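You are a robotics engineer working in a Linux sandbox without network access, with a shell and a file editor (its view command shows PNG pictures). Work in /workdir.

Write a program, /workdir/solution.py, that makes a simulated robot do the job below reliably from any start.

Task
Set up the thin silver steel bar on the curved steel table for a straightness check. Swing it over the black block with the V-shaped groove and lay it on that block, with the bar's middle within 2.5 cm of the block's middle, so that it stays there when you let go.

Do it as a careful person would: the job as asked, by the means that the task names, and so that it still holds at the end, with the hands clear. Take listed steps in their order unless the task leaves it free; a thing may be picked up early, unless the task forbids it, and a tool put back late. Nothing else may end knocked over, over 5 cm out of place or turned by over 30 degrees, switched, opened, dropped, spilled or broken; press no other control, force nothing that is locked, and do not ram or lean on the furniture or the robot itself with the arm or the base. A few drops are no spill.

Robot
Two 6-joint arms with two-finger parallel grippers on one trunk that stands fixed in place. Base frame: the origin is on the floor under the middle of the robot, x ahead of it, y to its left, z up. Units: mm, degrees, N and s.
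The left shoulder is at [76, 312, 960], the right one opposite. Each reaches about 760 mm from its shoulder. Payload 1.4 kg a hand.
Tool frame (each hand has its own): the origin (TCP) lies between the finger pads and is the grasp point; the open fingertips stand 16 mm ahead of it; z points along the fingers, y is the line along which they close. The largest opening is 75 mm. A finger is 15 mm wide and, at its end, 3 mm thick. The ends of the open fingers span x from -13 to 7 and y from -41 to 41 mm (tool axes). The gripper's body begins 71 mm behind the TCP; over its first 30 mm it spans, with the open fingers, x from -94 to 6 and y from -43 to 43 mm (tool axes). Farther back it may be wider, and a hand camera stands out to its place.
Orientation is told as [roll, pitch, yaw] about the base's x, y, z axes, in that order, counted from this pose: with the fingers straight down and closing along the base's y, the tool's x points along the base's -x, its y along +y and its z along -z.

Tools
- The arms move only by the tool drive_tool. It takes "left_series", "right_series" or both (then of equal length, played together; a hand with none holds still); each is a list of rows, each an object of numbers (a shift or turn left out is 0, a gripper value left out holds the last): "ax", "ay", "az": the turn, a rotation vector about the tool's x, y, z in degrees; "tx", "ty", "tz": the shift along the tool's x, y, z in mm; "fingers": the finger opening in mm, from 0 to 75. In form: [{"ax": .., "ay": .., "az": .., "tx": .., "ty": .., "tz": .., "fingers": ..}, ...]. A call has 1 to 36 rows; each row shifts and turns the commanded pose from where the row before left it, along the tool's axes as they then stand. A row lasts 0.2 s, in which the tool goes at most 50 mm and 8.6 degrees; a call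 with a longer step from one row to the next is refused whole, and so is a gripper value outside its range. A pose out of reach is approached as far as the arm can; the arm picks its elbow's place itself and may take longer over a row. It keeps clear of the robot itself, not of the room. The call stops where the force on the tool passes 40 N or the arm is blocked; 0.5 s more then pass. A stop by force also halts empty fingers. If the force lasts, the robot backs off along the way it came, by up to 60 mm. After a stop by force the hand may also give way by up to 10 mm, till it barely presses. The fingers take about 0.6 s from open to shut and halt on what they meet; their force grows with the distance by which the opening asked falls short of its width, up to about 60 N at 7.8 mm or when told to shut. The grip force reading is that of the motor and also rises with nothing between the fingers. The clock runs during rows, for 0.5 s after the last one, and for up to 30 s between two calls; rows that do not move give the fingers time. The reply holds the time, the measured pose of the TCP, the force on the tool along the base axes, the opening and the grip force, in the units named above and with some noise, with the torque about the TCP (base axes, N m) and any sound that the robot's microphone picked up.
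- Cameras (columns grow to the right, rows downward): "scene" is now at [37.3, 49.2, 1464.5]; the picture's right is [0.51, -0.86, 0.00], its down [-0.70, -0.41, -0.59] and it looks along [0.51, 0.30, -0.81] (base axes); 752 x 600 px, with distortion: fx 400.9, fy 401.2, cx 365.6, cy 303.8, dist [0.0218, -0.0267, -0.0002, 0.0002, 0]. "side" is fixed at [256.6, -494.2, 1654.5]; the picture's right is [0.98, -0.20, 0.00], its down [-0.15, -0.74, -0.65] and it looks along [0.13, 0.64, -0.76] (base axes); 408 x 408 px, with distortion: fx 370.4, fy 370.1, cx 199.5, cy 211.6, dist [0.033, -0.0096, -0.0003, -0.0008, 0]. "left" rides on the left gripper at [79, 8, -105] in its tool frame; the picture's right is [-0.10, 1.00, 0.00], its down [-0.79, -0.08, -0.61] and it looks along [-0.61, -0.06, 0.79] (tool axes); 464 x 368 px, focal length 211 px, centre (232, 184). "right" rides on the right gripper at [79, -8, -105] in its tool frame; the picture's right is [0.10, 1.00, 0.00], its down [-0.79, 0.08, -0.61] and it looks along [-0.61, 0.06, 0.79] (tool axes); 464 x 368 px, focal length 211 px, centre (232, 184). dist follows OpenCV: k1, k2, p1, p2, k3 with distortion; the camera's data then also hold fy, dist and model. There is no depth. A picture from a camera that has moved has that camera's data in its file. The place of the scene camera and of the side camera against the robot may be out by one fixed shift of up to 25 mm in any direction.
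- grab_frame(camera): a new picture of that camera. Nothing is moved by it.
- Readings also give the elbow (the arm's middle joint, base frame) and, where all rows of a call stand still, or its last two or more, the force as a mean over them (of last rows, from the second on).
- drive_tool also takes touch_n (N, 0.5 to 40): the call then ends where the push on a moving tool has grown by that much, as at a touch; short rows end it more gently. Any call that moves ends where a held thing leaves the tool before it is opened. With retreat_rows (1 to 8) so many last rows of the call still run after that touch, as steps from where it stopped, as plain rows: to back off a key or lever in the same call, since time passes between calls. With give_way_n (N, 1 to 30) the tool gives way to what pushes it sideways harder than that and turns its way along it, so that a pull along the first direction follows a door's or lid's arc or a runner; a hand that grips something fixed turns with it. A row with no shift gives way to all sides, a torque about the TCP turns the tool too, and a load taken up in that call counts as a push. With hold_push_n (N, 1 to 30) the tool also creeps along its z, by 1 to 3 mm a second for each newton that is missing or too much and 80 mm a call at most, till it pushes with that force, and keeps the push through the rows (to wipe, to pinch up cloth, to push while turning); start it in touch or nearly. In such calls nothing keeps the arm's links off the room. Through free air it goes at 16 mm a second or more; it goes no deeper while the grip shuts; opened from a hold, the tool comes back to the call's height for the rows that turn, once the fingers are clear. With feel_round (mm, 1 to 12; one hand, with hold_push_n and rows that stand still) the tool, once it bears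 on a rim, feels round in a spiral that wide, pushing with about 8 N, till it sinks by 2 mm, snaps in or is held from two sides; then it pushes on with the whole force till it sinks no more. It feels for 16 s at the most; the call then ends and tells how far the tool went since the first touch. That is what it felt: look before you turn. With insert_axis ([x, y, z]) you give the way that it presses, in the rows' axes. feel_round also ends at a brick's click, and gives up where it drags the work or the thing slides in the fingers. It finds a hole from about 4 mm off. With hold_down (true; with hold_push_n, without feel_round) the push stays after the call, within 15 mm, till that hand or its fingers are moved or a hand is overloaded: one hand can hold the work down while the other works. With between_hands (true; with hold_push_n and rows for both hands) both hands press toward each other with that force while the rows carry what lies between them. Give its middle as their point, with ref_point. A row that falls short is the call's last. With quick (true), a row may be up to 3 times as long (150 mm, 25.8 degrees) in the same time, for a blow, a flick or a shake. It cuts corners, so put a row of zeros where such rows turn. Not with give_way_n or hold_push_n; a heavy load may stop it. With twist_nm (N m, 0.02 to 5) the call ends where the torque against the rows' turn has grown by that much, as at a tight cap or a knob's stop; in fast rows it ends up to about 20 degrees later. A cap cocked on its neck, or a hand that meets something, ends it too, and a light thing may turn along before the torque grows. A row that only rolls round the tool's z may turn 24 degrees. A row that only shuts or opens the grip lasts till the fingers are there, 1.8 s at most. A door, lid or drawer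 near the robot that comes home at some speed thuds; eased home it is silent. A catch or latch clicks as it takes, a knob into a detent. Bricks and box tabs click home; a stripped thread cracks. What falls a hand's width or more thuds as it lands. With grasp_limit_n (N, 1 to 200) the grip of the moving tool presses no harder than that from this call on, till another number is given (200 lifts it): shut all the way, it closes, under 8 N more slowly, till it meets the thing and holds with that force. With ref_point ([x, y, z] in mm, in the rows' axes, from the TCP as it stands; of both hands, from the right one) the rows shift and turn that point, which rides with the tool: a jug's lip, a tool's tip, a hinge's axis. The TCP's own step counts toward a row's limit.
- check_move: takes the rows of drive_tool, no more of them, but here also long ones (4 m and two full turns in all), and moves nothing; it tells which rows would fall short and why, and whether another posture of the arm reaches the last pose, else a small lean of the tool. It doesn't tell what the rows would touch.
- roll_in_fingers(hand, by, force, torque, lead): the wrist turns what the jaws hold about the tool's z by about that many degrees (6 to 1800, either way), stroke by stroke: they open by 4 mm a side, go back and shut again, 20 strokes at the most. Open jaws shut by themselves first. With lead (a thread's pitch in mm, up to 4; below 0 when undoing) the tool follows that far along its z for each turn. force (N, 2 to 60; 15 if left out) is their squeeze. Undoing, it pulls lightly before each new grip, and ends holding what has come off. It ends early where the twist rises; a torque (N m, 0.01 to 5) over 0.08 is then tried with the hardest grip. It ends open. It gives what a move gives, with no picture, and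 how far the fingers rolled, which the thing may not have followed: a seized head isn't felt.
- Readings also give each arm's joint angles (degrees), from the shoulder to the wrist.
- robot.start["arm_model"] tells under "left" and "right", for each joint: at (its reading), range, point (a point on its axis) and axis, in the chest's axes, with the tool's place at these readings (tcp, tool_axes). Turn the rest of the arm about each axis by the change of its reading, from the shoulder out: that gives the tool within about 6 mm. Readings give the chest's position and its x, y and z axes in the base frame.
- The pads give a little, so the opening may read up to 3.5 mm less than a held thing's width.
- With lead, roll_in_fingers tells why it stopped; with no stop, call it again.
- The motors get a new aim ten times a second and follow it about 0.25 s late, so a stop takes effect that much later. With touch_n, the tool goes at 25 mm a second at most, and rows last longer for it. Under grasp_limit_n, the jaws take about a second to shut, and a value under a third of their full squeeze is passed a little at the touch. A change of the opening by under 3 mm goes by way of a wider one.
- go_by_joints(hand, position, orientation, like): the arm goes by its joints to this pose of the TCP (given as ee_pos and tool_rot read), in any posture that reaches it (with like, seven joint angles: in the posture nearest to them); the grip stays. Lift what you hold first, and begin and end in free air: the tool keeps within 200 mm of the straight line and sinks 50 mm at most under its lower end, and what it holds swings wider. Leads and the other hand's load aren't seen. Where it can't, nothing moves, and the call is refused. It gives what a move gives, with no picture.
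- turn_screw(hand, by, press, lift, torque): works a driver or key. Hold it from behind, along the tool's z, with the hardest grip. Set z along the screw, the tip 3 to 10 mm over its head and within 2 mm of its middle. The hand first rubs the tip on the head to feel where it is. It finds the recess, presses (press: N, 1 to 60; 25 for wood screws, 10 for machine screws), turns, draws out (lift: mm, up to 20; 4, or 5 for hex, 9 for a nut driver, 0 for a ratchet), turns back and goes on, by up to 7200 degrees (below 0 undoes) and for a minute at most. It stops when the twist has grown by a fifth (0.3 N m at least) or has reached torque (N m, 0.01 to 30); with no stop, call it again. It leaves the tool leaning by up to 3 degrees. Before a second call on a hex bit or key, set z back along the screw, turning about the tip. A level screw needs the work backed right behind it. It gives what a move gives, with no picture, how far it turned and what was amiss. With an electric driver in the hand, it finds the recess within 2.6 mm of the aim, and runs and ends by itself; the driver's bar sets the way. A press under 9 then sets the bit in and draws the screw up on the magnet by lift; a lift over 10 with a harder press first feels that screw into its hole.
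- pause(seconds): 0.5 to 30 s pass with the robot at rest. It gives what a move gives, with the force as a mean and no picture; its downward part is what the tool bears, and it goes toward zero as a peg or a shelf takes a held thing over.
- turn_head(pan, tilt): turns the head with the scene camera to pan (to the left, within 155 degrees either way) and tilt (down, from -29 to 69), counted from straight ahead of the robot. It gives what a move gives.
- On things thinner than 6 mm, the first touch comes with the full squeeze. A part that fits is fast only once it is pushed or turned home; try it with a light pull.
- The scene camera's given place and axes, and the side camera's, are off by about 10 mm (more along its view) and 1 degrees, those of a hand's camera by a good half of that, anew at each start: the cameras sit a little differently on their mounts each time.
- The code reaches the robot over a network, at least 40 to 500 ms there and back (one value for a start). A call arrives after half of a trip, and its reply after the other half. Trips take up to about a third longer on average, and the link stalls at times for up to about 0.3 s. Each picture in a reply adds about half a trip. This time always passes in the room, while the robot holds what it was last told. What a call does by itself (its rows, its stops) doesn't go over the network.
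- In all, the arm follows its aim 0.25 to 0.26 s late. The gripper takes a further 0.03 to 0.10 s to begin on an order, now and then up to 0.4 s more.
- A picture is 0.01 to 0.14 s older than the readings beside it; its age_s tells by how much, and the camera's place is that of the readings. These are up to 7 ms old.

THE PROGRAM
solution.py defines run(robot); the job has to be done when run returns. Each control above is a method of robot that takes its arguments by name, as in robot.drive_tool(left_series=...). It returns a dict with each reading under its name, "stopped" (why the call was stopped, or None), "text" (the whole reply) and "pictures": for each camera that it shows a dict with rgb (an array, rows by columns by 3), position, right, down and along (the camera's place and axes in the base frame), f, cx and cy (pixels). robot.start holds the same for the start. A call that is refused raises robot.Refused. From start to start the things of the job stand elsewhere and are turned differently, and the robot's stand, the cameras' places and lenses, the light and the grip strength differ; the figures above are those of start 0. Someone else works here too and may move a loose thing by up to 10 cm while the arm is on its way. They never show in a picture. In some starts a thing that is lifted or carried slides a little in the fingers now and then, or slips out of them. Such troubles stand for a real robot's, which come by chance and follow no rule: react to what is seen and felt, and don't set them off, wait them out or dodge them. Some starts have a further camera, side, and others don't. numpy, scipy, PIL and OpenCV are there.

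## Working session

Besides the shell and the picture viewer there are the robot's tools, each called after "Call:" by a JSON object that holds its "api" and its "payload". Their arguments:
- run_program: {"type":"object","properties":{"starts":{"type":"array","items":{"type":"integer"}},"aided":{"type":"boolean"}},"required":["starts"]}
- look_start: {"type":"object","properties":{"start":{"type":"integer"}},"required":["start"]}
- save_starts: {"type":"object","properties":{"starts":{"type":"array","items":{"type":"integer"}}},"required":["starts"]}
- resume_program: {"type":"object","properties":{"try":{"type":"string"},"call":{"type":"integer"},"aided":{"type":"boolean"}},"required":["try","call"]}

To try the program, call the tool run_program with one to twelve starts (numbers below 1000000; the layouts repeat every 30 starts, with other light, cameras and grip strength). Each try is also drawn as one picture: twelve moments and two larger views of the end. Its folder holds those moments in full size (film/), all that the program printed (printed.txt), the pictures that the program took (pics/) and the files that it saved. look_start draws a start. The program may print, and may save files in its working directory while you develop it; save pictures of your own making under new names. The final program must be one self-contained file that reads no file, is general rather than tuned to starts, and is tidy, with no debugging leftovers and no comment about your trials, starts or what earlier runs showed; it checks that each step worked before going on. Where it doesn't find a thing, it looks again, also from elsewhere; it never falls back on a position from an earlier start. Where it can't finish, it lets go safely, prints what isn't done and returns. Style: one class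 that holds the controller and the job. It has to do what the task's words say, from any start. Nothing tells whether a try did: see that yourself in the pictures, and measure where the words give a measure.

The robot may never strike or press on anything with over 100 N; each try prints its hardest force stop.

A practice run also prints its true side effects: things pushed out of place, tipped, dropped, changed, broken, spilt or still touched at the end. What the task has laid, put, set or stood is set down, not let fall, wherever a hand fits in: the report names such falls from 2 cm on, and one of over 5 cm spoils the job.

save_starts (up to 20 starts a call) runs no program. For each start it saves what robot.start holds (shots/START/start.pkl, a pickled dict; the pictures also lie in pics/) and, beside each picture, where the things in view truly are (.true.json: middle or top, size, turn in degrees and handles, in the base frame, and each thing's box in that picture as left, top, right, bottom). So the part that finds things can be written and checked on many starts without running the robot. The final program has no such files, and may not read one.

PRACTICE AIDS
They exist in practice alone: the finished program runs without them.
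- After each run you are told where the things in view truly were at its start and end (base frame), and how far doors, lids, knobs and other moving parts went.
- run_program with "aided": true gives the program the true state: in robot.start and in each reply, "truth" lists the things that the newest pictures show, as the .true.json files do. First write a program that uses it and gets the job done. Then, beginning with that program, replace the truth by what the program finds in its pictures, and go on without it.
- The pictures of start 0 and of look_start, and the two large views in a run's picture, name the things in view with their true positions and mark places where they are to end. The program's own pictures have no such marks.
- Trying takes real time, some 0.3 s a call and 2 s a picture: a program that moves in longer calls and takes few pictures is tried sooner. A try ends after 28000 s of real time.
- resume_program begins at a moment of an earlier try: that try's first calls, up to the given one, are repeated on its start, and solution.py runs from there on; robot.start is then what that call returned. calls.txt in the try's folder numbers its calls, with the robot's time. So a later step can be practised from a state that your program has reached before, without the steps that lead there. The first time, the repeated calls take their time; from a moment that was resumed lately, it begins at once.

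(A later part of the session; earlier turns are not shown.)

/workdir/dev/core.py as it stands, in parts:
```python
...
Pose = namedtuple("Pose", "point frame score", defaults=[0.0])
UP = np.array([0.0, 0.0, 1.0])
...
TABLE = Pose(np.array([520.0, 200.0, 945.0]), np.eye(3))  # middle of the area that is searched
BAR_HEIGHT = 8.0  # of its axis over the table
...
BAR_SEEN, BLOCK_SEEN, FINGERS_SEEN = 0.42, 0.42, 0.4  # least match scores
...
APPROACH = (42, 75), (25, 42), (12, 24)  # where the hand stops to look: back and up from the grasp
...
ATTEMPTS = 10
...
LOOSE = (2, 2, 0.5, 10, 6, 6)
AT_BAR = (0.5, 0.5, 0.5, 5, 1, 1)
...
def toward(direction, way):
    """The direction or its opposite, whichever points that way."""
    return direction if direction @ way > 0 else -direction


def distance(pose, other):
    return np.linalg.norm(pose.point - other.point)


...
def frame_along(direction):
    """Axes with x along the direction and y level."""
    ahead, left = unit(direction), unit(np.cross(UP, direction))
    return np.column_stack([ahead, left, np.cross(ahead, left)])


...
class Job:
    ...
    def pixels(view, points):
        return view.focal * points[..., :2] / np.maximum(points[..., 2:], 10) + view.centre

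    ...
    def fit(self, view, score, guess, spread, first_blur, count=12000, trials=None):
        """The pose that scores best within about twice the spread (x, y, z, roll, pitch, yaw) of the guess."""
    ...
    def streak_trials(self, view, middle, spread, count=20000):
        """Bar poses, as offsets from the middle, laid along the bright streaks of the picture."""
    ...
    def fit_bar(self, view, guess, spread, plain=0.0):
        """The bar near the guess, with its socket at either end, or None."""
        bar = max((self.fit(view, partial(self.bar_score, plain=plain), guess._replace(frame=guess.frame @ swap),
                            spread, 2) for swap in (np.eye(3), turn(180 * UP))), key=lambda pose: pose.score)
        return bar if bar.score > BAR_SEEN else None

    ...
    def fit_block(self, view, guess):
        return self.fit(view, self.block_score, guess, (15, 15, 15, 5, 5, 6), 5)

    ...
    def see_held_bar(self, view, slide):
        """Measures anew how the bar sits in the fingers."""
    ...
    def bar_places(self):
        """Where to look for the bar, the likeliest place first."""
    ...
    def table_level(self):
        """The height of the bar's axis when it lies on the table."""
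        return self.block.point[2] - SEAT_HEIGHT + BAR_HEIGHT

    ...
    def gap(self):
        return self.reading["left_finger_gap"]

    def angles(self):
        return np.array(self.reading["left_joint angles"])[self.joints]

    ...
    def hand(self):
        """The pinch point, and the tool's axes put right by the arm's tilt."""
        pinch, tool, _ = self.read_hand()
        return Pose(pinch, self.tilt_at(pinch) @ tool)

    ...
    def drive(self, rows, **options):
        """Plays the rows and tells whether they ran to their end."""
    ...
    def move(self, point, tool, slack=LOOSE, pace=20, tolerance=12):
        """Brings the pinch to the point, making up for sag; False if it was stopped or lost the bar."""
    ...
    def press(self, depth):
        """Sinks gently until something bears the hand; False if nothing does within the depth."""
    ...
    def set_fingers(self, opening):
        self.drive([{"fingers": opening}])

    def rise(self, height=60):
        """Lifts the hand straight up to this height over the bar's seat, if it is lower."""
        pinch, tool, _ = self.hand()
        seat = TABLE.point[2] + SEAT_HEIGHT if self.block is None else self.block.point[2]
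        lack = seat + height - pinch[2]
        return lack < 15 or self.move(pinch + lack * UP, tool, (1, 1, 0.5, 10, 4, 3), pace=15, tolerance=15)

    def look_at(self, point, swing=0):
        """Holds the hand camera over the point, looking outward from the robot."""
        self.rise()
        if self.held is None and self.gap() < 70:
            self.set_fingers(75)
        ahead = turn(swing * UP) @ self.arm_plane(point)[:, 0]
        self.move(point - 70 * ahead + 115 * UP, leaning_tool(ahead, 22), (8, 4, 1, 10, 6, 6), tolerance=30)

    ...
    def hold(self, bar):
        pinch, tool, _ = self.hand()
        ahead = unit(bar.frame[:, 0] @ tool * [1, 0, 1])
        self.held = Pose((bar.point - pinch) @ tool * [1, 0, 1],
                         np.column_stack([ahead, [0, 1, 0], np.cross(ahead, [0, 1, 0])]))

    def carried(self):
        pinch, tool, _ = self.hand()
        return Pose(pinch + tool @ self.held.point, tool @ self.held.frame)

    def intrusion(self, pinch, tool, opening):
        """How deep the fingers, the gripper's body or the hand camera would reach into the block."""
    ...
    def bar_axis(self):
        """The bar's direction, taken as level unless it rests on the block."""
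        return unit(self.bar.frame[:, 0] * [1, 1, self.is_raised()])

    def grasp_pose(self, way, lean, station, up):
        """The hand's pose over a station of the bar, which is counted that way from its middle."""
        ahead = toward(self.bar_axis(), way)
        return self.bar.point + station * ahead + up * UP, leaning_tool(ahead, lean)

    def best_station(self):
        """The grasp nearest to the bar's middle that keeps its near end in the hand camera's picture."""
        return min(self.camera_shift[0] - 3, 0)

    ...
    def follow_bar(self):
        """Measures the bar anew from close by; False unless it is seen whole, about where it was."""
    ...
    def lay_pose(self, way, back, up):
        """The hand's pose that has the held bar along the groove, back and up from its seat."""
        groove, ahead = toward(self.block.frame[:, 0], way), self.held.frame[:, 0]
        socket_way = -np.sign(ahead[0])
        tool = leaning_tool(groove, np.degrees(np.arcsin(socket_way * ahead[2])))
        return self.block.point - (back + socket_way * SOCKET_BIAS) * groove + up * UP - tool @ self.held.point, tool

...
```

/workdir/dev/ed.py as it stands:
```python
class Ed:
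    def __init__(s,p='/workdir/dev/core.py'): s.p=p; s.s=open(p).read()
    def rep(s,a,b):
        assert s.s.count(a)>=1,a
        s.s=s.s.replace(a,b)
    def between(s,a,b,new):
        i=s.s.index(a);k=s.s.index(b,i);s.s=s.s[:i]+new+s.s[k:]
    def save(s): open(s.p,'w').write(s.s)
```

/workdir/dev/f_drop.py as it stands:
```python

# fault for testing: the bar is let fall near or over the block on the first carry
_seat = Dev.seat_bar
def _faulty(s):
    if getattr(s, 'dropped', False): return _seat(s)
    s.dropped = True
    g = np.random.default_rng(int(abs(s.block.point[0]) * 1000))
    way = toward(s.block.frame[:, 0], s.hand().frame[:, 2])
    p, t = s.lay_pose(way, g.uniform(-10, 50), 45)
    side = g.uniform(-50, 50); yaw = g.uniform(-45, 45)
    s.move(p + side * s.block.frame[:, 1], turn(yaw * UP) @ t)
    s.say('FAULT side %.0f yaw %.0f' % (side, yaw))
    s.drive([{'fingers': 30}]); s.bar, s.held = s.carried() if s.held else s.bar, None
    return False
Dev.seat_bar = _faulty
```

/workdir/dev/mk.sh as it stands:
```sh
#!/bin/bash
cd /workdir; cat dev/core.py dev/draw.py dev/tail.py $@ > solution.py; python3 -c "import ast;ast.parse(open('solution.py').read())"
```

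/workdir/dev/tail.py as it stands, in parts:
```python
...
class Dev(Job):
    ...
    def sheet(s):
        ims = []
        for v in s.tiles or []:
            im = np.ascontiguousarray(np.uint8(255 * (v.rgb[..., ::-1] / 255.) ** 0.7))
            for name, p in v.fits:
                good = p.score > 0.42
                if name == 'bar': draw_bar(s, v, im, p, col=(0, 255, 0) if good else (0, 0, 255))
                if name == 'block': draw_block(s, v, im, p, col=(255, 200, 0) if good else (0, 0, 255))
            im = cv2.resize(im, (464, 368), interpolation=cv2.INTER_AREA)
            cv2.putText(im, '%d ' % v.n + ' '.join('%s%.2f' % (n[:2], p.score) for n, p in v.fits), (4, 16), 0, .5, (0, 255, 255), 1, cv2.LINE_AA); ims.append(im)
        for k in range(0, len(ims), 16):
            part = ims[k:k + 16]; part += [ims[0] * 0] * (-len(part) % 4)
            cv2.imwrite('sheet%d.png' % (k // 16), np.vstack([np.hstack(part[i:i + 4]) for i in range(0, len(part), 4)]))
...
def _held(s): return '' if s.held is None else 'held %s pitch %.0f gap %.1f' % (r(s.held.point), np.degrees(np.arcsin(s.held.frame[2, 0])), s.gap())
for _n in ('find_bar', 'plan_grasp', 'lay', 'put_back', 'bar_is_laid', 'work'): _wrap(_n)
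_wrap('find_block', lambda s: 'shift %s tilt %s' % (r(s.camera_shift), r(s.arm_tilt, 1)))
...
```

```bash
cd /workdir/dev && cat > e2.py <<'E'
from ed import Ed
e=Ed()
e.rep('''BAR_SEEN, BLOCK_SEEN, FINGERS_SEEN = 0.42, 0.42, 0.4  # least match scores
''','''BAR_SEEN, BLOCK_SEEN, FINGERS_SEEN = 0.42, 0.42, 0.4  # least match scores
BAR_LIKELY, BAR_SURE = 0.6, 0.8  # strict scores
''')
e.rep('''            score -= np.maximum(70 - np.linalg.norm(top[:, 0] - top[:, 23], axis=1), 0) / 30
''','''            score -= np.maximum(70 - np.linalg.norm(top[:, 0] - top[:, 23], axis=1), 0) / 30  # seen end on
''')
e.between('    def fit_bar(','    def fit_block(','''    def fit_bar(self, view, guess, spread):
        """The bar near the guess, with its socket at either end, or None."""
        bar = best(self.fit(view, partial(self.bar_score, strict=True), guess._replace(frame=guess.frame @ swap),
                            spread, 2) for swap in (np.eye(3), turn(180 * UP)))
        return bar if bar.score > BAR_LIKELY else None

    def is_cut_off(self, view, bar):
        """Whether the bar's near end lies beyond the top of the hand camera's picture."""
        ends = bar.point + np.outer([-75, 75], bar.frame[:, 0])
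        return self.pixels(view, (ends - view.point) @ view.frame)[:, 1].min() < 8

    def search_bar(self, view, middle, spread, **options):
        """The best match of a bar anywhere around the middle, turned any way."""
        return self.fit(view, partial(self.bar_score, **options), Pose(middle, np.eye(3)), spread, 1.4,
                        trials=self.streak_trials(view, middle, spread))

    def spot_bar(self, view):
        """The bar anywhere on the table, seen from afar, or None."""
        bar = self.search_bar(view, TABLE.point + BAR_HEIGHT * UP, (140, 240, 15, 0, 0, 400), plain=1)
        return bar if bar.score > BAR_SEEN else None

''')
e.rep('''def turn(vector):''','''def best(poses):
    return max(poses, key=lambda pose: pose.score)


def turn(vector):''')
e.rep('''            around = self.fit(view, self.block_score, guess, (75, 75, 18, 4, 4, 50), 8, count=60000)
            block = max(block, around, key=lambda pose: pose.score)
''','''            block = best([block, self.fit(view, self.block_score, guess, (75, 75, 18, 4, 4, 50), 8, count=60000)])
''')
e.rep('''    def see_held_bar(self, view, slide):
        """Measures anew how the bar sits in the fingers."""''','''    def see_held_bar(self, view, spread):
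        """Measures anew how the bar sits in the fingers."""''')
e.rep('''self.carried(),
                       (slide, 1.2, 2, 0, 3.5, 0.7), 2)''','''self.carried(), spread, 2)''')
e.between('    def find_bar(','    def table_level(','''    def look_for_bar(self, place, swing):
        """The hand camera's best match of a bar around the place, on the table or resting on the block."""
        place = np.r_[place[:2], self.table_level()]
        self.look_at(place, swing)
        view = self.view()
        bars = [self.search_bar(view, place, (100, 100, 10, 0, 3, 400), plain=0.5, strict=True)]
        if np.linalg.norm(place - self.block.point) < 200:
            block = self.fit_block(view, self.block)
            if block.score > BLOCK_SEEN:
                self.block = block
            if self.set_down is not None:
                bars.append(self.search_bar(view, self.block.point, (45, 45, 12, 0, 12, 400), plain=0.2, strict=True))
        return best(bar._replace(score=bar.score - 0.2 * self.is_cut_off(view, bar)) for bar in bars)

    def find_bar(self, swings):
        """Finds the bar with the hand camera; where in doubt, it looks from the other sides too."""
        for place in self.bar_places():
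            bars = []
            for swing in swings:
                bars.append(self.look_for_bar(place, swing))
                if bars[-1].score > BAR_SURE:
                    break
            if best(bars).score > BAR_LIKELY:
                self.bar = best(bars)
                return True
        return False

''')
e.rep('''                self.high[3] = self.angles()[3] - 2
''','''                self.high[3] = self.angles()[3] - 2
            elif not arrived:
                break
''')
e.between('    def press(','    def set_fingers(','''    def press(self, lowest):
        """Sinks gently until something bears the hand; False if nothing does above the lowest height."""
        while (room := self.hand().point[2] - lowest) > 0:
            pinch, tool, _ = self.hand()
            if not self.drive([{}] * (8 if room > 30 else 4), hold_push_n=2, insert_axis=(-tool[2]).tolist()):
                break
            if pinch[2] - self.hand().point[2] < 3:
                return True
        return False

''')
e.rep('''            (-2, half + 2, 0, 9), (-6, half + 4, -22, 13), (-12, half + 12, -55, 20), (-15, 35, -90, 24))]''',
'''            (0, half + 2, 0, 9), (-9, half + 2, 0, 9), (-6, half + 4, -22, 13), (-12, half + 12, -55, 20),
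            (-15, 35, -90, 24))]''')
e.between('    def is_raised(','    def bar_axis(','''    def is_by_block(self):
        """Whether the bar has come down so near the block that it may rest on it."""
        return self.set_down is not None and distance(self.bar, self.block) < 110

    def is_raised(self):
        """Whether the bar lies on the block or leans on it, rather than flat on the table."""
        return self.is_by_block() and (self.bar.point[2] > self.table_level() + 15 or abs(self.bar.frame[2, 0]) > 0.17)

''')
e.rep('''(0, -12, 12, -24, 24, 36)):
            station = self.best_station() + shift
''','''range(-48, 37, 12)):
            station = self.best_station() + shift
            if not -60 < station * (way @ axis) < 36:  # off the shaft
                continue
''')
e.rep('''        best, least = None, np.inf''','''        chosen, least = None, np.inf''')
e.rep('''                best, least = (way, lean, station, opening), cost
        return best
''','''                chosen, least = (way, lean, station, opening), cost
        return chosen
''')
e.between('    def follow_bar(','    def lay_pose(','''    def follow_bar(self):
        """Measures the bar anew from close by; False unless it is seen whole, about where it was."""
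        view, before = self.view(), self.bar._replace(frame=frame_along(self.bar_axis()))
        bar = self.fit_bar(view, before, (14, 9, 8, 0, 9 if self.is_by_block() else 3, 4))
        if bar is None:
            return False
        self.bar = bar
        return not self.is_cut_off(view, bar) and distance(bar, before) < 25 and bar.point[2] > self.table_level() - 25

    def hover(self, point, tool, opening, **options):
        """Moves the empty hand to the pose, or as much over it as it takes to keep clear of the block."""
        while self.intrusion(point, tool, opening) > 0:
            point = point + 3 * UP
        return self.move(point, tool, **options)

    def approach(self, way, lean, station, opening):
        """Closes in on the bar, looking at it after each step, until the fingers stand over the station."""
        self.set_fingers(opening)
        for back, up in APPROACH:
            pose = self.grasp_pose(way, lean, min(station, self.best_station()) - back, up)
            if not self.hover(*pose, opening, slack=LOOSE if up > 30 else AT_BAR) or not self.follow_bar():
                return False
        return self.hover(*self.grasp_pose(way, lean, station, 22), opening, slack=AT_BAR, tolerance=opening / 6)

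    def straddle(self, point):
        """Lowers the fingers on both sides of the bar, down to the table unless the bar is raised."""
        lowest = point[2] - (2 if self.is_raised() else 40)
        borne = self.press(lowest)
        if borne and (self.is_raised() or abs(self.hand().frame[2, 1]) > 0.1):
            self.set_fingers(18)  # a finger stood on a slope, or the hand is tilted: narrower, it gets lower
            borne = self.press(lowest)
        return borne or self.is_raised()

    def pick(self, way, lean, station, opening):
        """Takes the bar and lifts it; True if it is held."""
        if not self.approach(way, lean, station, opening):
            return False
        point = self.grasp_pose(way, lean, station, 0)[0]
        if self.straddle(point):
            self.set_fingers(0)
        if not 6 < self.gap() < 14:
            self.missed.append(point)
            self.set_fingers(min(opening, 26))
            return False
        pinch, axis = self.hand().point, self.bar_axis()
        if self.is_raised():
            self.hold(self.bar)
        else:
            axis = axis + 0.03 * UP  # the socket props up its end
            self.hold(Pose(pinch + axis * ((self.bar.point - pinch) @ axis), frame_along(axis)))
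        self.see_held_bar(self.view(), (10, 1.2, 6, 0, 7, 0.7) if self.is_by_block() else IN_HAND)
        self.set_down = self.hand()
        self.rise()
        return self.held is not None

''')
e.rep('''        self.see_held_bar(view, slide=8)''','''        self.see_held_bar(view, IN_HAND)''')
e.rep('''AT_BLOCK = (2, 0.5, 0.5, 12, 3, 2)
''','''AT_BLOCK = (2, 0.5, 0.5, 12, 3, 2)
IN_HAND = (9, 1.2, 2, 0, 3.5, 0.7)
''')
e.rep('''if not self.press(50) or''','''if not self.press(self.hand().point[2] - 50) or''')
e.rep('''            self.press(60)
''','''            self.press(pinch[2] - 40)
''')
e.rep('''        for _ in range(ATTEMPTS):
            if not self.find_bar():''','''        for attempt in range(ATTEMPTS):
            if not self.find_bar(np.roll(SWINGS, attempt // 3)):''')
e.rep('''BLURS = (8''','''SWINGS = (0, 60, -60)  # of the hand camera around a place that it looks at
BLURS = (8''')
e.save()
E
python3 e2.py; python3 -c "import core"; awk 'length>120' core.py
python3 - <<'E'
s=open('/workdir/dev/tail.py').read()
s=s.replace("for _n in ('find_bar',","for _n in ('approach', 'straddle', 'find_bar',")
s=s.replace("good = p.score > 0.42","good = p.score > (0.6 if name == 'bar' else 0.42)")
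open('/workdir/dev/tail.py','w').write(s)
E
./mk.sh dev/f_drop.py
```

```text
        return (self.carried().point - point - tool @ self.held.point) @ frame_along(toward(self.block.frame[:, 0], way))
```

```bash
cd /workdir/dev && cat > e3.py <<'E'
from ed import Ed
e=Ed()
e.rep('''        return (self.carried().point - point - tool @ self.held.point) @ frame_along(toward(self.block.frame[:, 0], way))''',
'''        offset = self.carried().point - (point + tool @ self.held.point)
        return offset @ frame_along(toward(self.block.frame[:, 0], way))''')
e.save()
E
python3 e3.py; ./mk.sh dev/f_drop.py
```

```text
(no output)
```

Call:
{"api": "run_program", "payload": {"starts": [64,68,71,73,74,75,76,77,78,79,90,91], "aided": true}}

```text
start 64: the program ran to its end; ended at 647 s after 125 calls; force stops 0; side effects: none; picture: runs/010_start64/film.png
truly, at the start (base frame, mm): extension bar middle [528.0, 184.0, 954.0], turned 150.0 degrees; vee block middle [535.0, 66.0, 969.0], turned 116.0 degrees; marker pen middle [480.0, -155.0, 954.0], turned -180.0 degrees
truly, at the end (base frame, mm): extension bar middle [569.0, 81.0, 980.0], turned -150.0 degrees; vee block middle [535.0, 66.0, 969.0], turned 117.0 degrees; marker pen middle [480.0, -155.0, 954.0], turned -180.0 degrees
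The bar is not laid on the block: it could not be taken and laid in 10 attempts.

start 68: the simulator could not run this start; take another

start 71: the simulator could not run this start; take another

start 73: the program ran to its end; ended at 805 s after 208 calls; force stops 0; side effects: marker was pushed out of place; picture: runs/010_start73/film.png
truly, at the start (base frame, mm): extension bar middle [569.0, 351.0, 954.0], turned 150.0 degrees; vee block middle [504.0, 176.0, 969.0], turned -43.0 degrees; marker pen middle [480.0, 87.0, 954.0], turned -180.0 degrees
truly, at the end (base frame, mm): extension bar middle [530.0, 203.0, 977.0], turned -133.0 degrees; vee block middle [504.0, 176.0, 969.0], turned -43.0 degrees; marker pen middle [503.0, 49.0, 953.0], turned -163.0 degrees
The bar is not laid on the block: it could not be taken and laid in 10 attempts.

start 74: the simulator could not run this start; take another

start 75: the program ran to its end; ended at 262 s after 90 calls; force stops 0; side effects: none; picture: runs/010_start75/film.png
truly, at the start (base frame, mm): extension bar middle [532.0, 252.0, 954.0], turned 150.0 degrees; vee block middle [534.0, 105.0, 969.0], turned 42.0 degrees; marker pen middle [480.0, -151.0, 954.0], turned -180.0 degrees
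truly, at the end (base frame, mm): extension bar middle [528.0, 108.0, 980.0], turned 133.0 degrees; vee block middle [534.0, 105.0, 969.0], turned 42.0 degrees; marker pen middle [480.0, -151.0, 954.0], turned -180.0 degrees
The bar lies on the block.

start 76: the simulator could not run this start; take another

start 77: the program ran to its end; ended at 1734 s after 459 calls; force stops 0; side effects: none; picture: runs/010_start77/film.png
truly, at the start (base frame, mm): extension bar middle [519.0, 399.0, 954.0], turned 150.0 degrees; vee block middle [464.0, 86.0, 969.0], turned -54.0 degrees; marker pen middle [549.0, -20.0, 954.0], turned -180.0 degrees
truly, at the end (base frame, mm): extension bar middle [474.0, 91.0, 980.0], turned -145.0 degrees; vee block middle [465.0, 86.0, 969.0], turned -55.0 degrees; marker pen middle [549.0, -20.0, 954.0], turned -180.0 degrees
The bar lies on the block.

start 78: the program ran to its end; ended at 420 s after 85 calls; force stops 0; side effects: none; picture: runs/010_start78/film.png
truly, at the start (base frame, mm): extension bar middle [431.0, 284.0, 954.0], turned 150.0 degrees; vee block middle [497.0, 112.0, 969.0], turned 93.0 degrees; marker pen middle [480.0, -113.0, 954.0], turned -180.0 degrees
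truly, at the end (base frame, mm): extension bar middle [576.0, 99.0, 970.0], turned 160.0 degrees; vee block middle [497.0, 112.0, 969.0], turned 93.0 degrees; marker pen middle [480.0, -113.0, 954.0], turned -180.0 degrees
The bar is not laid on the block: it could not be taken and laid in 10 attempts.

start 79: the program ran to its end; ended at 446 s after 132 calls; force stops 0; side effects: none; picture: runs/010_start79/film.png
truly, at the start (base frame, mm): extension bar middle [478.0, 374.0, 954.0], turned 150.0 degrees; vee block middle [488.0, 229.0, 969.0], turned 82.0 degrees; marker pen middle [480.0, 125.0, 954.0], turned -180.0 degrees
truly, at the end (base frame, mm): extension bar middle [487.0, 230.0, 981.0], turned 169.0 degrees; vee block middle [491.0, 228.0, 969.0], turned 80.0 degrees; marker pen middle [480.0, 125.0, 954.0], turned -180.0 degrees
The bar lies on the block.

start 90: the program ran to its end; ended at 125 s after 50 calls; force stops 0; side effects: none; picture: runs/010_start90/film.png
truly, at the start (base frame, mm): extension bar middle [564.0, 322.0, 954.0], turned 150.0 degrees; vee block middle [452.0, 206.0, 969.0], turned -72.0 degrees; marker pen middle [530.0, 40.0, 954.0], turned -180.0 degrees
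truly, at the end (base frame, mm): extension bar middle [448.0, 205.0, 983.0], turned -162.0 degrees; vee block middle [452.0, 206.0, 969.0], turned -72.0 degrees; marker pen middle [530.0, 40.0, 954.0], turned -180.0 degrees
The bar lies on the block.

start 91: the simulator could not run this start; take another
```

```bash
cd /workdir; ls runs | grep 010; ls runs/010_start68 2>/dev/null; df -h . | tail -1; du -sh runs; python3 dev/summ.py 010 | cut -c1-400; grep -v "fit bar (14\|fit finger" runs/010_start78/trace.txt | sed -n 30,110p | cut -c1-150
```

```text
010_start64
010_start68
010_start71
010_start73
010_start74
010_start75
010_start76
010_start77
010_start78
010_start79
010_start90
010_start91
pics
printed.txt
solution.py
trace.txt
/dev/vda        252G  3.7G   78G   5% /
2.0G	runs
010_start64 off +37 z980 plan30,-0.4,42 -lay plan30,-48.,42 -press -seat_bar -bar_is_laid plan38,11.5,42 -pick plan30,11.5,42 -pick plan34,-12.,42 -pick plan38,11.5,42 -pick plan30,11.5,42 -pick plan38,11.5,42 -pick plan30,11.5,42 -pick plan38,11.5,42 -pick | ('[3 -2 -5]', '[-2.6 2.8 0.0]') [-5 0 38] [-3 -2 6] ('[-42 0 10]', '31')
010_start68 off -61 z974 plan25,-2.6,42 -pick plan25,-2.6,42 SLIP -pick plan25,-2.6,42 -lay | ('[0 -2 10]', '[4.0 0.7 0.0]') 
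010_start71 off +34 z977 plan25,-11.,42 -lay plan30,-11.,42 -pick plan30,-11.,42 -pick | ('[-9 -0 13]', '[0.2 -3.5 0.0]') 
010_start73 off +37 z977 plan25,-6.9,42 -pick plan25,-6.9,42 -lay plan25,-6.9,42 -pick plan25,-6.9,42 -press -seat_bar -seat_bar -seat_bar -seat_bar -seat_bar -lay plan25,-6.9,42 -press SLIP -pick plan25,-6.9,42 -press -bar_is_laid plan34,5.04,28 -pick plan10,-18.,42 -pick plan18,-6.9,42 -pick plan18,-6.9,42 -pick | ('[-4 2 8]', '[-0.2 1.3 0.0]') [-3 0 21] [1 0 11] ('[-2 -0 -1]', '-25')
010_start74 off +44 z951 plan25,-8.3,42 -pick plan25,-8.3,42 -lay plan25,-56.,28 -pick plan38,15.6,42 | ('[-5 -4 8]', '[-1.6 8.4 0.0]') 
010_start75 off -6 z980 plan25,-9.7,42 -lay plan25,-9.7,42 -pick plan25,-9.7,42 -pick plan25,-9.7,42 -pick plan25,-21.,42 | ('[-7 -1 9]', '[-3.8 3.7 0.0]') [-4 3 28] [-3 3 6] ('[-13 -0 13]', '22')
010_start76 off -77 z970 plan30,-8.5,42 -lay plan18,-8.5,42 -pick plan25,-8.5,42 -press -seat_bar -seat_bar -seat_bar -seat_bar -seat_bar -lay plan30,-8.5,42 -press -seat_bar -seat_bar -seat_bar -seat_bar -seat_bar -lay plan34,-8.5,42 -press -seat_bar -seat_bar -seat_bar -seat_bar -seat_bar -lay plan30,-8.5,42 -pick plan34,-8.5,42 -press -pick plan38,-8.5,42 -pick plan34,-8.5,42 -pick plan30,-8.5,
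010_start77 off +10 z980 plan25,-3.4,42 -lay plan25,-15.,42 -press -seat_bar -seat_bar -seat_bar -seat_bar -seat_bar -lay plan25,-3.4,42 -press -seat_bar -seat_bar -seat_bar -seat_bar -seat_bar -lay plan25,-3.4,42 -press -seat_bar -seat_bar -seat_bar -seat_bar -seat_bar -lay plan25,-3.4,42 -press -seat_bar -seat_bar -seat_bar -seat_bar -seat_bar -lay plan25,-3.4,42 -press -seat_bar -seat_bar -seat
010_start78 off +79 z970 plan25,0,42 -lay plan38,-36,28 -pick plan38,-24,42 -pick plan34,0,42 -pick plan34,0,42 -pick plan34,0,42 -pick plan34,0,42 -pick plan30,-12,42 -pick plan38,-24,42 -pick plan38,-24,42 -pick | ('[15 3 -5]', '[-1.3 2.1 0.0]') 
010_start79 off -4 z981 plan25,-4.4,42 -lay plan25,-28.,42 -pick plan25,-28.,42 -pick plan18,7.57,28 -pick plan18,7.57,28 -pick plan25,-40.,42 -pick plan18,19.5,28 | ('[-1 -1 5]', '[-0.4 2.0 0.0]') [-6 -0 39] [-3 -0 7] ('[25 -0 -6]', '18')
010_start90 off -4 z983 plan25,-3.7,42 -lay plan25,-3.7,42 | ('[-1 -3 -3]', '[-1.7 -0.1 0.0]') [-4 -3 29] [-2 -2 8] ('[1 -0 4]', '22')
010_start91 off +28 z990 plan38,-19.,42 -lay plan38,-19.,42 | ('[-4 3 9]', '[0.3 -1.5 0.0]') [-31 -7 50] [-1 2 36] ('[-20 0 16]', '41')
    < straddle True 
    VIEW 6 left call 17 t None | T bar [431 284 954] -29 1 block [497 112 969] 183
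      fit bar (9, 1.2, 2, 0, 3.5, 0.7) 0.81 [433 283 955] yaw -29 pitch 1 moved [-11 -0 -2] 1.3s
    move [444 277 1034] err [-2 -0 -12] [0 1 -0] q [2 11 82 64 80 -26] calls 1 True
  < pick True held [12 -0 -4] pitch 25 gap 10.0
  > lay
    move [511 139 1021] err [1 1 2] [-0 0 0] q [22 35 48 71 100 18] calls 1 True
    FAULT side 29 yaw -4
    > put_back
    < put_back None 
  < lay False 
  > find_bar 
    move [433 164 1062] err [5 -3 -3] [0 -0 0] q [21 19 63 74 92 1] calls 1 True
    VIEW 7 left call 23 t None | T bar [576 99 970] -20 78 block [497 112 969] 183
      fit bar (100, 100, 10, 0, 3, 400) 0.16 [537 128 947] yaw -179 pitch 2 moved [38 -11 -0] 3.7s
      fit block (15, 15, 15, 5, 5, 6) 0.67 [506 108 977] yaw 3 pitch 1 moved [-2 -1 3] 2.7s
      fit bar (45, 45, 12, 0, 12, 400) 0.33 [507 140 973] yaw 178 pitch 8 moved [1 32 -4] 1.6s
    move [445 95 1065] err [-3 3 4] [-10 -10 -1] q [30 21 60 76 108 67] calls 1 True
    VIEW 8 left call 25 t None | T bar [576 99 970] -20 78 block [497 112 969] 183
      fit bar (100, 100, 10, 0, 3, 400) 0.34 [626 110 945] yaw -31 pitch -0 moved [127 -30 -5] 3.2s
      fit block (15, 15, 15, 5, 5, 6) 0.63 [507 110 977] yaw 3 pitch -1 moved [1 3 -0] 1.9s
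      fit bar (45, 45, 12, 0, 12, 400) 0.45 [561 91 989] yaw -19 pitch -10 moved [54 -19 12] 1.9s
    move [487 209 1065] err [-1 -1 -4] [1 -14 2] q [12 21 61 74 75 -67] calls 1 True
    VIEW 9 left call 27 t None | T bar [576 99 970] -20 78 block [497 112 969] 183
      fit bar (100, 100, 10, 0, 3, 400) 0.83 [600 40 938] yaw -4 pitch -6 moved [102 -99 -12] 3.2s
      fit block (15, 15, 15, 5, 5, 6) 0.57 [500 107 979] yaw 4 pitch 1 moved [-7 -3 2] 2.3s
      fit bar (45, 45, 12, 0, 12, 400) 0.95 [576 96 974] yaw -18 pitch -15 moved [76 -11 -4] 3.0s
  < find_bar True 
  > plan_grasp
  < plan_grasp (array([ 1., -0., -0.]), 38, -36, 28) 
  > pick  38 -36 28
    > approach  38 -36 28
      move [504 120 1069] err [-3 2 7] [-3 -6 -0] q [22 33 40 74 92 3] calls 1 True
      VIEW 10 left call 30 t None | T bar [576 99 970] -20 78 block [497 112 969] 183
    < approach False 
  < pick False 
  > find_bar 
    move [511 122 1067] err [-3 1 2] [-3 -7 1] q [22 34 40 74 92 0] calls 1 True
    VIEW 11 left call 33 t None | T bar [576 99 970] -20 78 block [497 112 969] 183
      fit bar (100, 100, 10, 0, 3, 400) 0.38 [513 135 950] yaw -179 pitch -0 moved [-63 40 -2] 3.3s
      fit block (15, 15, 15, 5, 5, 6) 0.70 [504 105 979] yaw 2 pitch 0 moved [4 -2 -0] 5.2s
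      fit bar (45, 45, 12, 0, 12, 400) 0.64 [529 138 960] yaw 176 pitch 23 moved [24 33 -19] 4.8s
    move [521 52 1067] err [-1 0 -1] [-15 -16 -1] q [29 36 40 71 106 66] calls 1 True
    VIEW 12 left call 35 t None | T bar [576 99 970] -20 78 block [497 112 969] 183
      fit bar (100, 100, 10, 0, 3, 400) 0.87 [623 121 940] yaw -32 pitch -1 moved [47 25 -12] 7.1s
      fit block (15, 15, 15, 5, 5, 6) 0.62 [504 109 981] yaw 3 pitch -0 moved [-0 3 2] 3.2s
      fit bar (45, 45, 12, 0, 12, 400) 0.90 [587 98 970] yaw -20 pitch -10 moved [84 -10 -10] 2.0s
  < find_bar True 
  > plan_grasp
  < plan_grasp (array([ 1., -0., -0.]), 38, -24, 42) 
  > pick  38 -24 42
    > approach  38 -24 42
      move [526 120 1057] err [0 -2 -2] [-1 -3 0] q [22 36 40 70 93 2] calls 1 True
      VIEW 13 left call 38 t None | T bar [576 99 970] -20 78 block [497 112 969] 183
    < approach False 
  < pick False 
  > find_bar 
    move [576 168 1069] err [-1 1 2] [-0 -25 2] q [14 36 40 68 77 -66] calls 1 True
    VIEW 14 left call 41 t None | T bar [576 99 970] -20 78 block [497 112 969] 183
      fit bar (100, 100, 10, 0, 3, 400) 0.91 [581 59 950] yaw 3 pitch 1 moved [-6 -39 -4] 1.5s
      fit block (15, 15, 15, 5, 5, 6) 0.61 [501 107 983] yaw 2 pitch -3 moved [-3 -2 2] 2.1s
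      fit bar (45, 45, 12, 0, 12, 400) 0.92 [579 75 962] yaw -10 pitch -8 moved [78 -31 -21] 2.3s
  < find_bar True 
  > plan_grasp
  < plan_grasp (array([ 1., -0., -0.]), 34, 0, 42) 
  > pick  34 0 42
    > approach  34 0 42
      move [537 82 1037] err [0 1 0] [-0 0 -0] q [26 39 42 64 100 13] calls 1 True
      VIEW 15 left call 44 t None | T bar [576 99 970] -20 78 block [497 112 969] 183
    < approach False 
  < pick False 
  > find_bar 
    move [571 145 1071] err [-0 -2 -10] [-0 -24 2] q [18 37 42 67 79 -66] calls 1 True
    VIEW 16 left call 47 t None | T bar [576 99 970] -20 78 block [497 112 969] 183
      fit bar (100, 100, 10, 0, 3, 400) 0.91 [580 62 951] yaw -1 pitch -0 moved [1 -14 -5] 3.3s
      fit block (15, 15, 15, 5, 5, 6) 0.63 [500 106 983] yaw 1 pitch -3 moved [-1 -1 0] 2.2s
      fit bar (45, 45, 12, 0, 12, 400) 0.94 [578 74 961] yaw -6 pitch -5 moved [78 -32 -22] 1.8s
  < find_bar True 
  > plan_grasp
  < plan_grasp (array([ 1., -0., -0.]), 34, 0, 42) 
  > pick  34 0 42
```

```bash
cd /workdir; cat runs/010_start68/printed.txt | tail -5; tail -3 runs/010_start91/trace.txt; sed -n 48,125p runs/010_start77/trace.txt | cut -c1-150
```

```text
      < press True [609 112 980][6 -3 3]
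      > follow_block
        VIEW 14 left call 48 t None | T bar [649 102 990] -12 91 block [621 105 969] -11
  > find_bar 
    move [397 78 1070] err [3 -2 -6] [-0 -2 0] q [34 19 61 74 90 0] calls 1 True
    VIEW 7 left call 23 t None | T bar [414 68 972] 4 158 block [464 86 969] 36
      fit bar (100, 100, 10, 0, 3, 400) 0.74 [421 39 947] yaw -2 pitch 3 moved [-35 -0 -8] 1.4s
      fit block (15, 15, 15, 5, 5, 6) 0.55 [466 75 984] yaw 37 pitch 0 moved [-2 3 2] 1.3s
      fit bar (45, 45, 12, 0, 12, 400) 0.87 [413 61 988] yaw 1 pitch 11 moved [-53 -15 4] 1.6s
  < find_bar True 
  > plan_grasp
  < plan_grasp (array([1., 0., 0.]), 25, np.float64(-15.403921570590503), 42) 
  > pick  25 -15.403921570590503 42
    > approach  25 -15.403921570590503 42
      move [357 59 1052] err [-2 2 1] [0 1 -1] q [46 6 83 63 114 41] calls 1 True
      VIEW 8 left call 26 t None | T bar [414 68 972] 4 158 block [464 86 969] 36
        fit bar (14, 9, 8, 0, 9, 4) 1.14 [416 55 979] yaw 4 pitch 21 moved [0 -6 -9] 2.8s
        fit bar (14, 9, 8, 0, 9, 4) 0.96 [416 57 982] yaw -175 pitch -30 moved [-1 3 -7] 2.1s
      move [378 52 1007] err [1 -2 1] [-0 -0 0] q [48 4 100 41 124 43] calls 1 True
      VIEW 9 left call 28 t None | T bar [414 68 972] 4 158 block [464 86 969] 36
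        fit bar (14, 9, 8, 0, 9, 4) 1.12 [417 57 981] yaw 5 pitch 22 moved [1 2 1] 3.7s
        fit bar (14, 9, 8, 0, 9, 4) 0.91 [436 58 973] yaw -176 pitch -29 moved [-17 -2 -13] 5.0s
      move [391 55 995] err [-2 -0 8] [-1 -1 0] q [48 5 102 38 126 42] calls 1 True
      VIEW 10 left call 30 t None | T bar [414 68 972] 4 158 block [464 86 969] 36
        fit bar (14, 9, 8, 0, 9, 4) 1.09 [415 58 981] yaw 5 pitch 20 moved [-2 1 1] 5.6s
        fit bar (14, 9, 8, 0, 9, 4) 0.93 [436 59 979] yaw -174 pitch -24 moved [-17 -1 -8] 3.6s
      move [400 57 998] err [0 1 -4] [0 -0 0] q [45 7 100 38 123 40] calls 1 True
    < approach True 
    > straddle 
      > press 973.6269124245729
      < press False [402 56 965][-1 -1 2]
    < straddle True 
    VIEW 11 left call 36 t None | T bar [414 67 972] 5 158 block [464 86 969] 36
      fit bar (10, 1.2, 6, 0, 7, 0.7) 0.63 [415 58 981] yaw 6 pitch 20 moved [1 -0 -0] 2.8s
    move [402 57 1044] err [-2 2 -12] [1 1 -0] q [45 8 89 49 122 40] calls 1 True
  < pick True held [-21 -0 -3] pitch 25 gap 10.2
  > lay
    > seat_bar
      move [429 48 1032] err [-0 3 6] [-8 -7 0] q [37 26 60 76 112 73] calls 2 True
      > follow_block
        VIEW 12 left call 40 t None | T bar [434 61 1030] 30 140 block [464 86 969] 36
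          fit bar (9, 1.2, 2, 0, 3.5, 0.7) 0.56 [427 51 1047] yaw 36 pitch -2 moved [-20 -0 -2] 3.3s
          fit block (15, 15, 15, 5, 5, 6) 0.57 [469 80 981] yaw 36 pitch 1 moved [5 2 -2] 4.3s
      < follow_block True held [-2 -0 -9] pitch 28 gap 10.2 err [-48 2 67]
      move [466 78 1000] err [3 -1 -4] [-2 -2 1] q [33 34 56 75 116 68] calls 1 True
      > follow_block
        VIEW 13 left call 42 t None | T bar [476 90 990] 36 154 block [464 86 969] 36
          fit bar (9, 1.2, 2, 0, 3.5, 0.7) 0.47 [481 89 1006] yaw 36 pitch -3 moved [19 2 1] 0.7s
          fit block (15, 15, 15, 5, 5, 6) 0.50 [467 79 981] yaw 37 pitch 1 moved [-2 1 0] 1.5s
      < follow_block True held [-20 0 -1] pitch 33 gap 10.3 err [21 -2 25]
      move [449 66 991] err [7 2 3] [0 -2 1] q [38 33 59 74 123 72] calls 2 True
      > follow_block
        VIEW 14 left call 45 t None | T bar [465 83 990] 37 162 block [464 86 969] 36
          fit bar (9, 1.2, 2, 0, 3.5, 0.7) 0.46 [472 79 1005] yaw 36 pitch -9 moved [3 -1 -2] 1.8s
          fit block (15, 15, 15, 5, 5, 6) 0.47 [465 76 981] yaw 34 pitch -0 moved [-3 -1 -1] 1.4s
      < follow_block True held [-22 -0 2] pitch 44 gap 10.2 err [10 -1 24]
      move [446 63 989] err [-5 -3 3] [-1 0 0] q [43 28 69 68 132 73] calls 1 True
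      > follow_block
        VIEW 15 left call 47 t None | T bar [451 76 989] 34 170 block [464 86 969] 36
          fit bar (9, 1.2, 2, 0, 3.5, 0.7) 0.58 [459 73 1006] yaw 34 pitch -7 moved [4 -0 1] 0.7s
          fit block (15, 15, 15, 5, 5, 6) 0.54 [464 76 982] yaw 35 pitch 1 moved [-1 0 1] 1.6s
      < follow_block True held [-25 -0 4] pitch 50 gap 10.2 err [-3 0 24]
      > press 941.8200409493498
      < press True [442 61 992][5 -1 5]
      > follow_block
        VIEW 16 left call 49 t None | T bar [451 76 989] 34 170 block [464 86 969] 36
          fit bar (9, 1.2, 2, 0, 3.5, 0.7) 0.60 [459 72 1006] yaw 34 pitch -7 moved [-0 -0 -0] 1.9s
          fit block (15, 15, 15, 5, 5, 6) 0.54 [464 76 982] yaw 34 pitch 1 moved [0 -0 -0] 4.1s
      < follow_block True held [-25 -0 3] pitch 50 gap 10.2 err [-3 0 24]
    < seat_bar False 
    move [442 61 1042] err [-4 -5 -7] [-3 -0 -1] q [43 28 59 76 130 72] calls 2 True
    VIEW 17 left call 52 t None | T bar [446 68 1031] 33 167 block [464 86 969] 36
      fit block (15, 15, 15, 5, 5, 6) 0.49 [469 80 982] yaw 36 pitch 0 moved [6 1 -0] 1.1s
      fit block (75, 75, 18, 4, 4, 50) 0.49 [469 80 982] yaw 36 pitch 0 moved [7 1 -0] 4.9s
    > seat_bar
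      move [431 53 1025] err [1 0 3] [-2 -1 -0] q [47 28 64 75 140 79] calls 1 True
      > follow_block
        VIEW 18 left call 54 t None | T bar [441 66 1024] 35 173 block [464 86 969] 36
          fit bar (9, 1.2, 2, 0, 3.5, 0.7) 0.61 [445 64 1045] yaw 36 pitch 0 moved [-2 -0 0] 0.8s
          fit block (15, 15, 15, 5, 5, 6) 0.55 [465 79 984] yaw 35 pitch 1 moved [-4 0 2] 1.7s
      < follow_block True held [-24 -0 2] pitch 50 gap 10.2 err [-21 -0 61]
```

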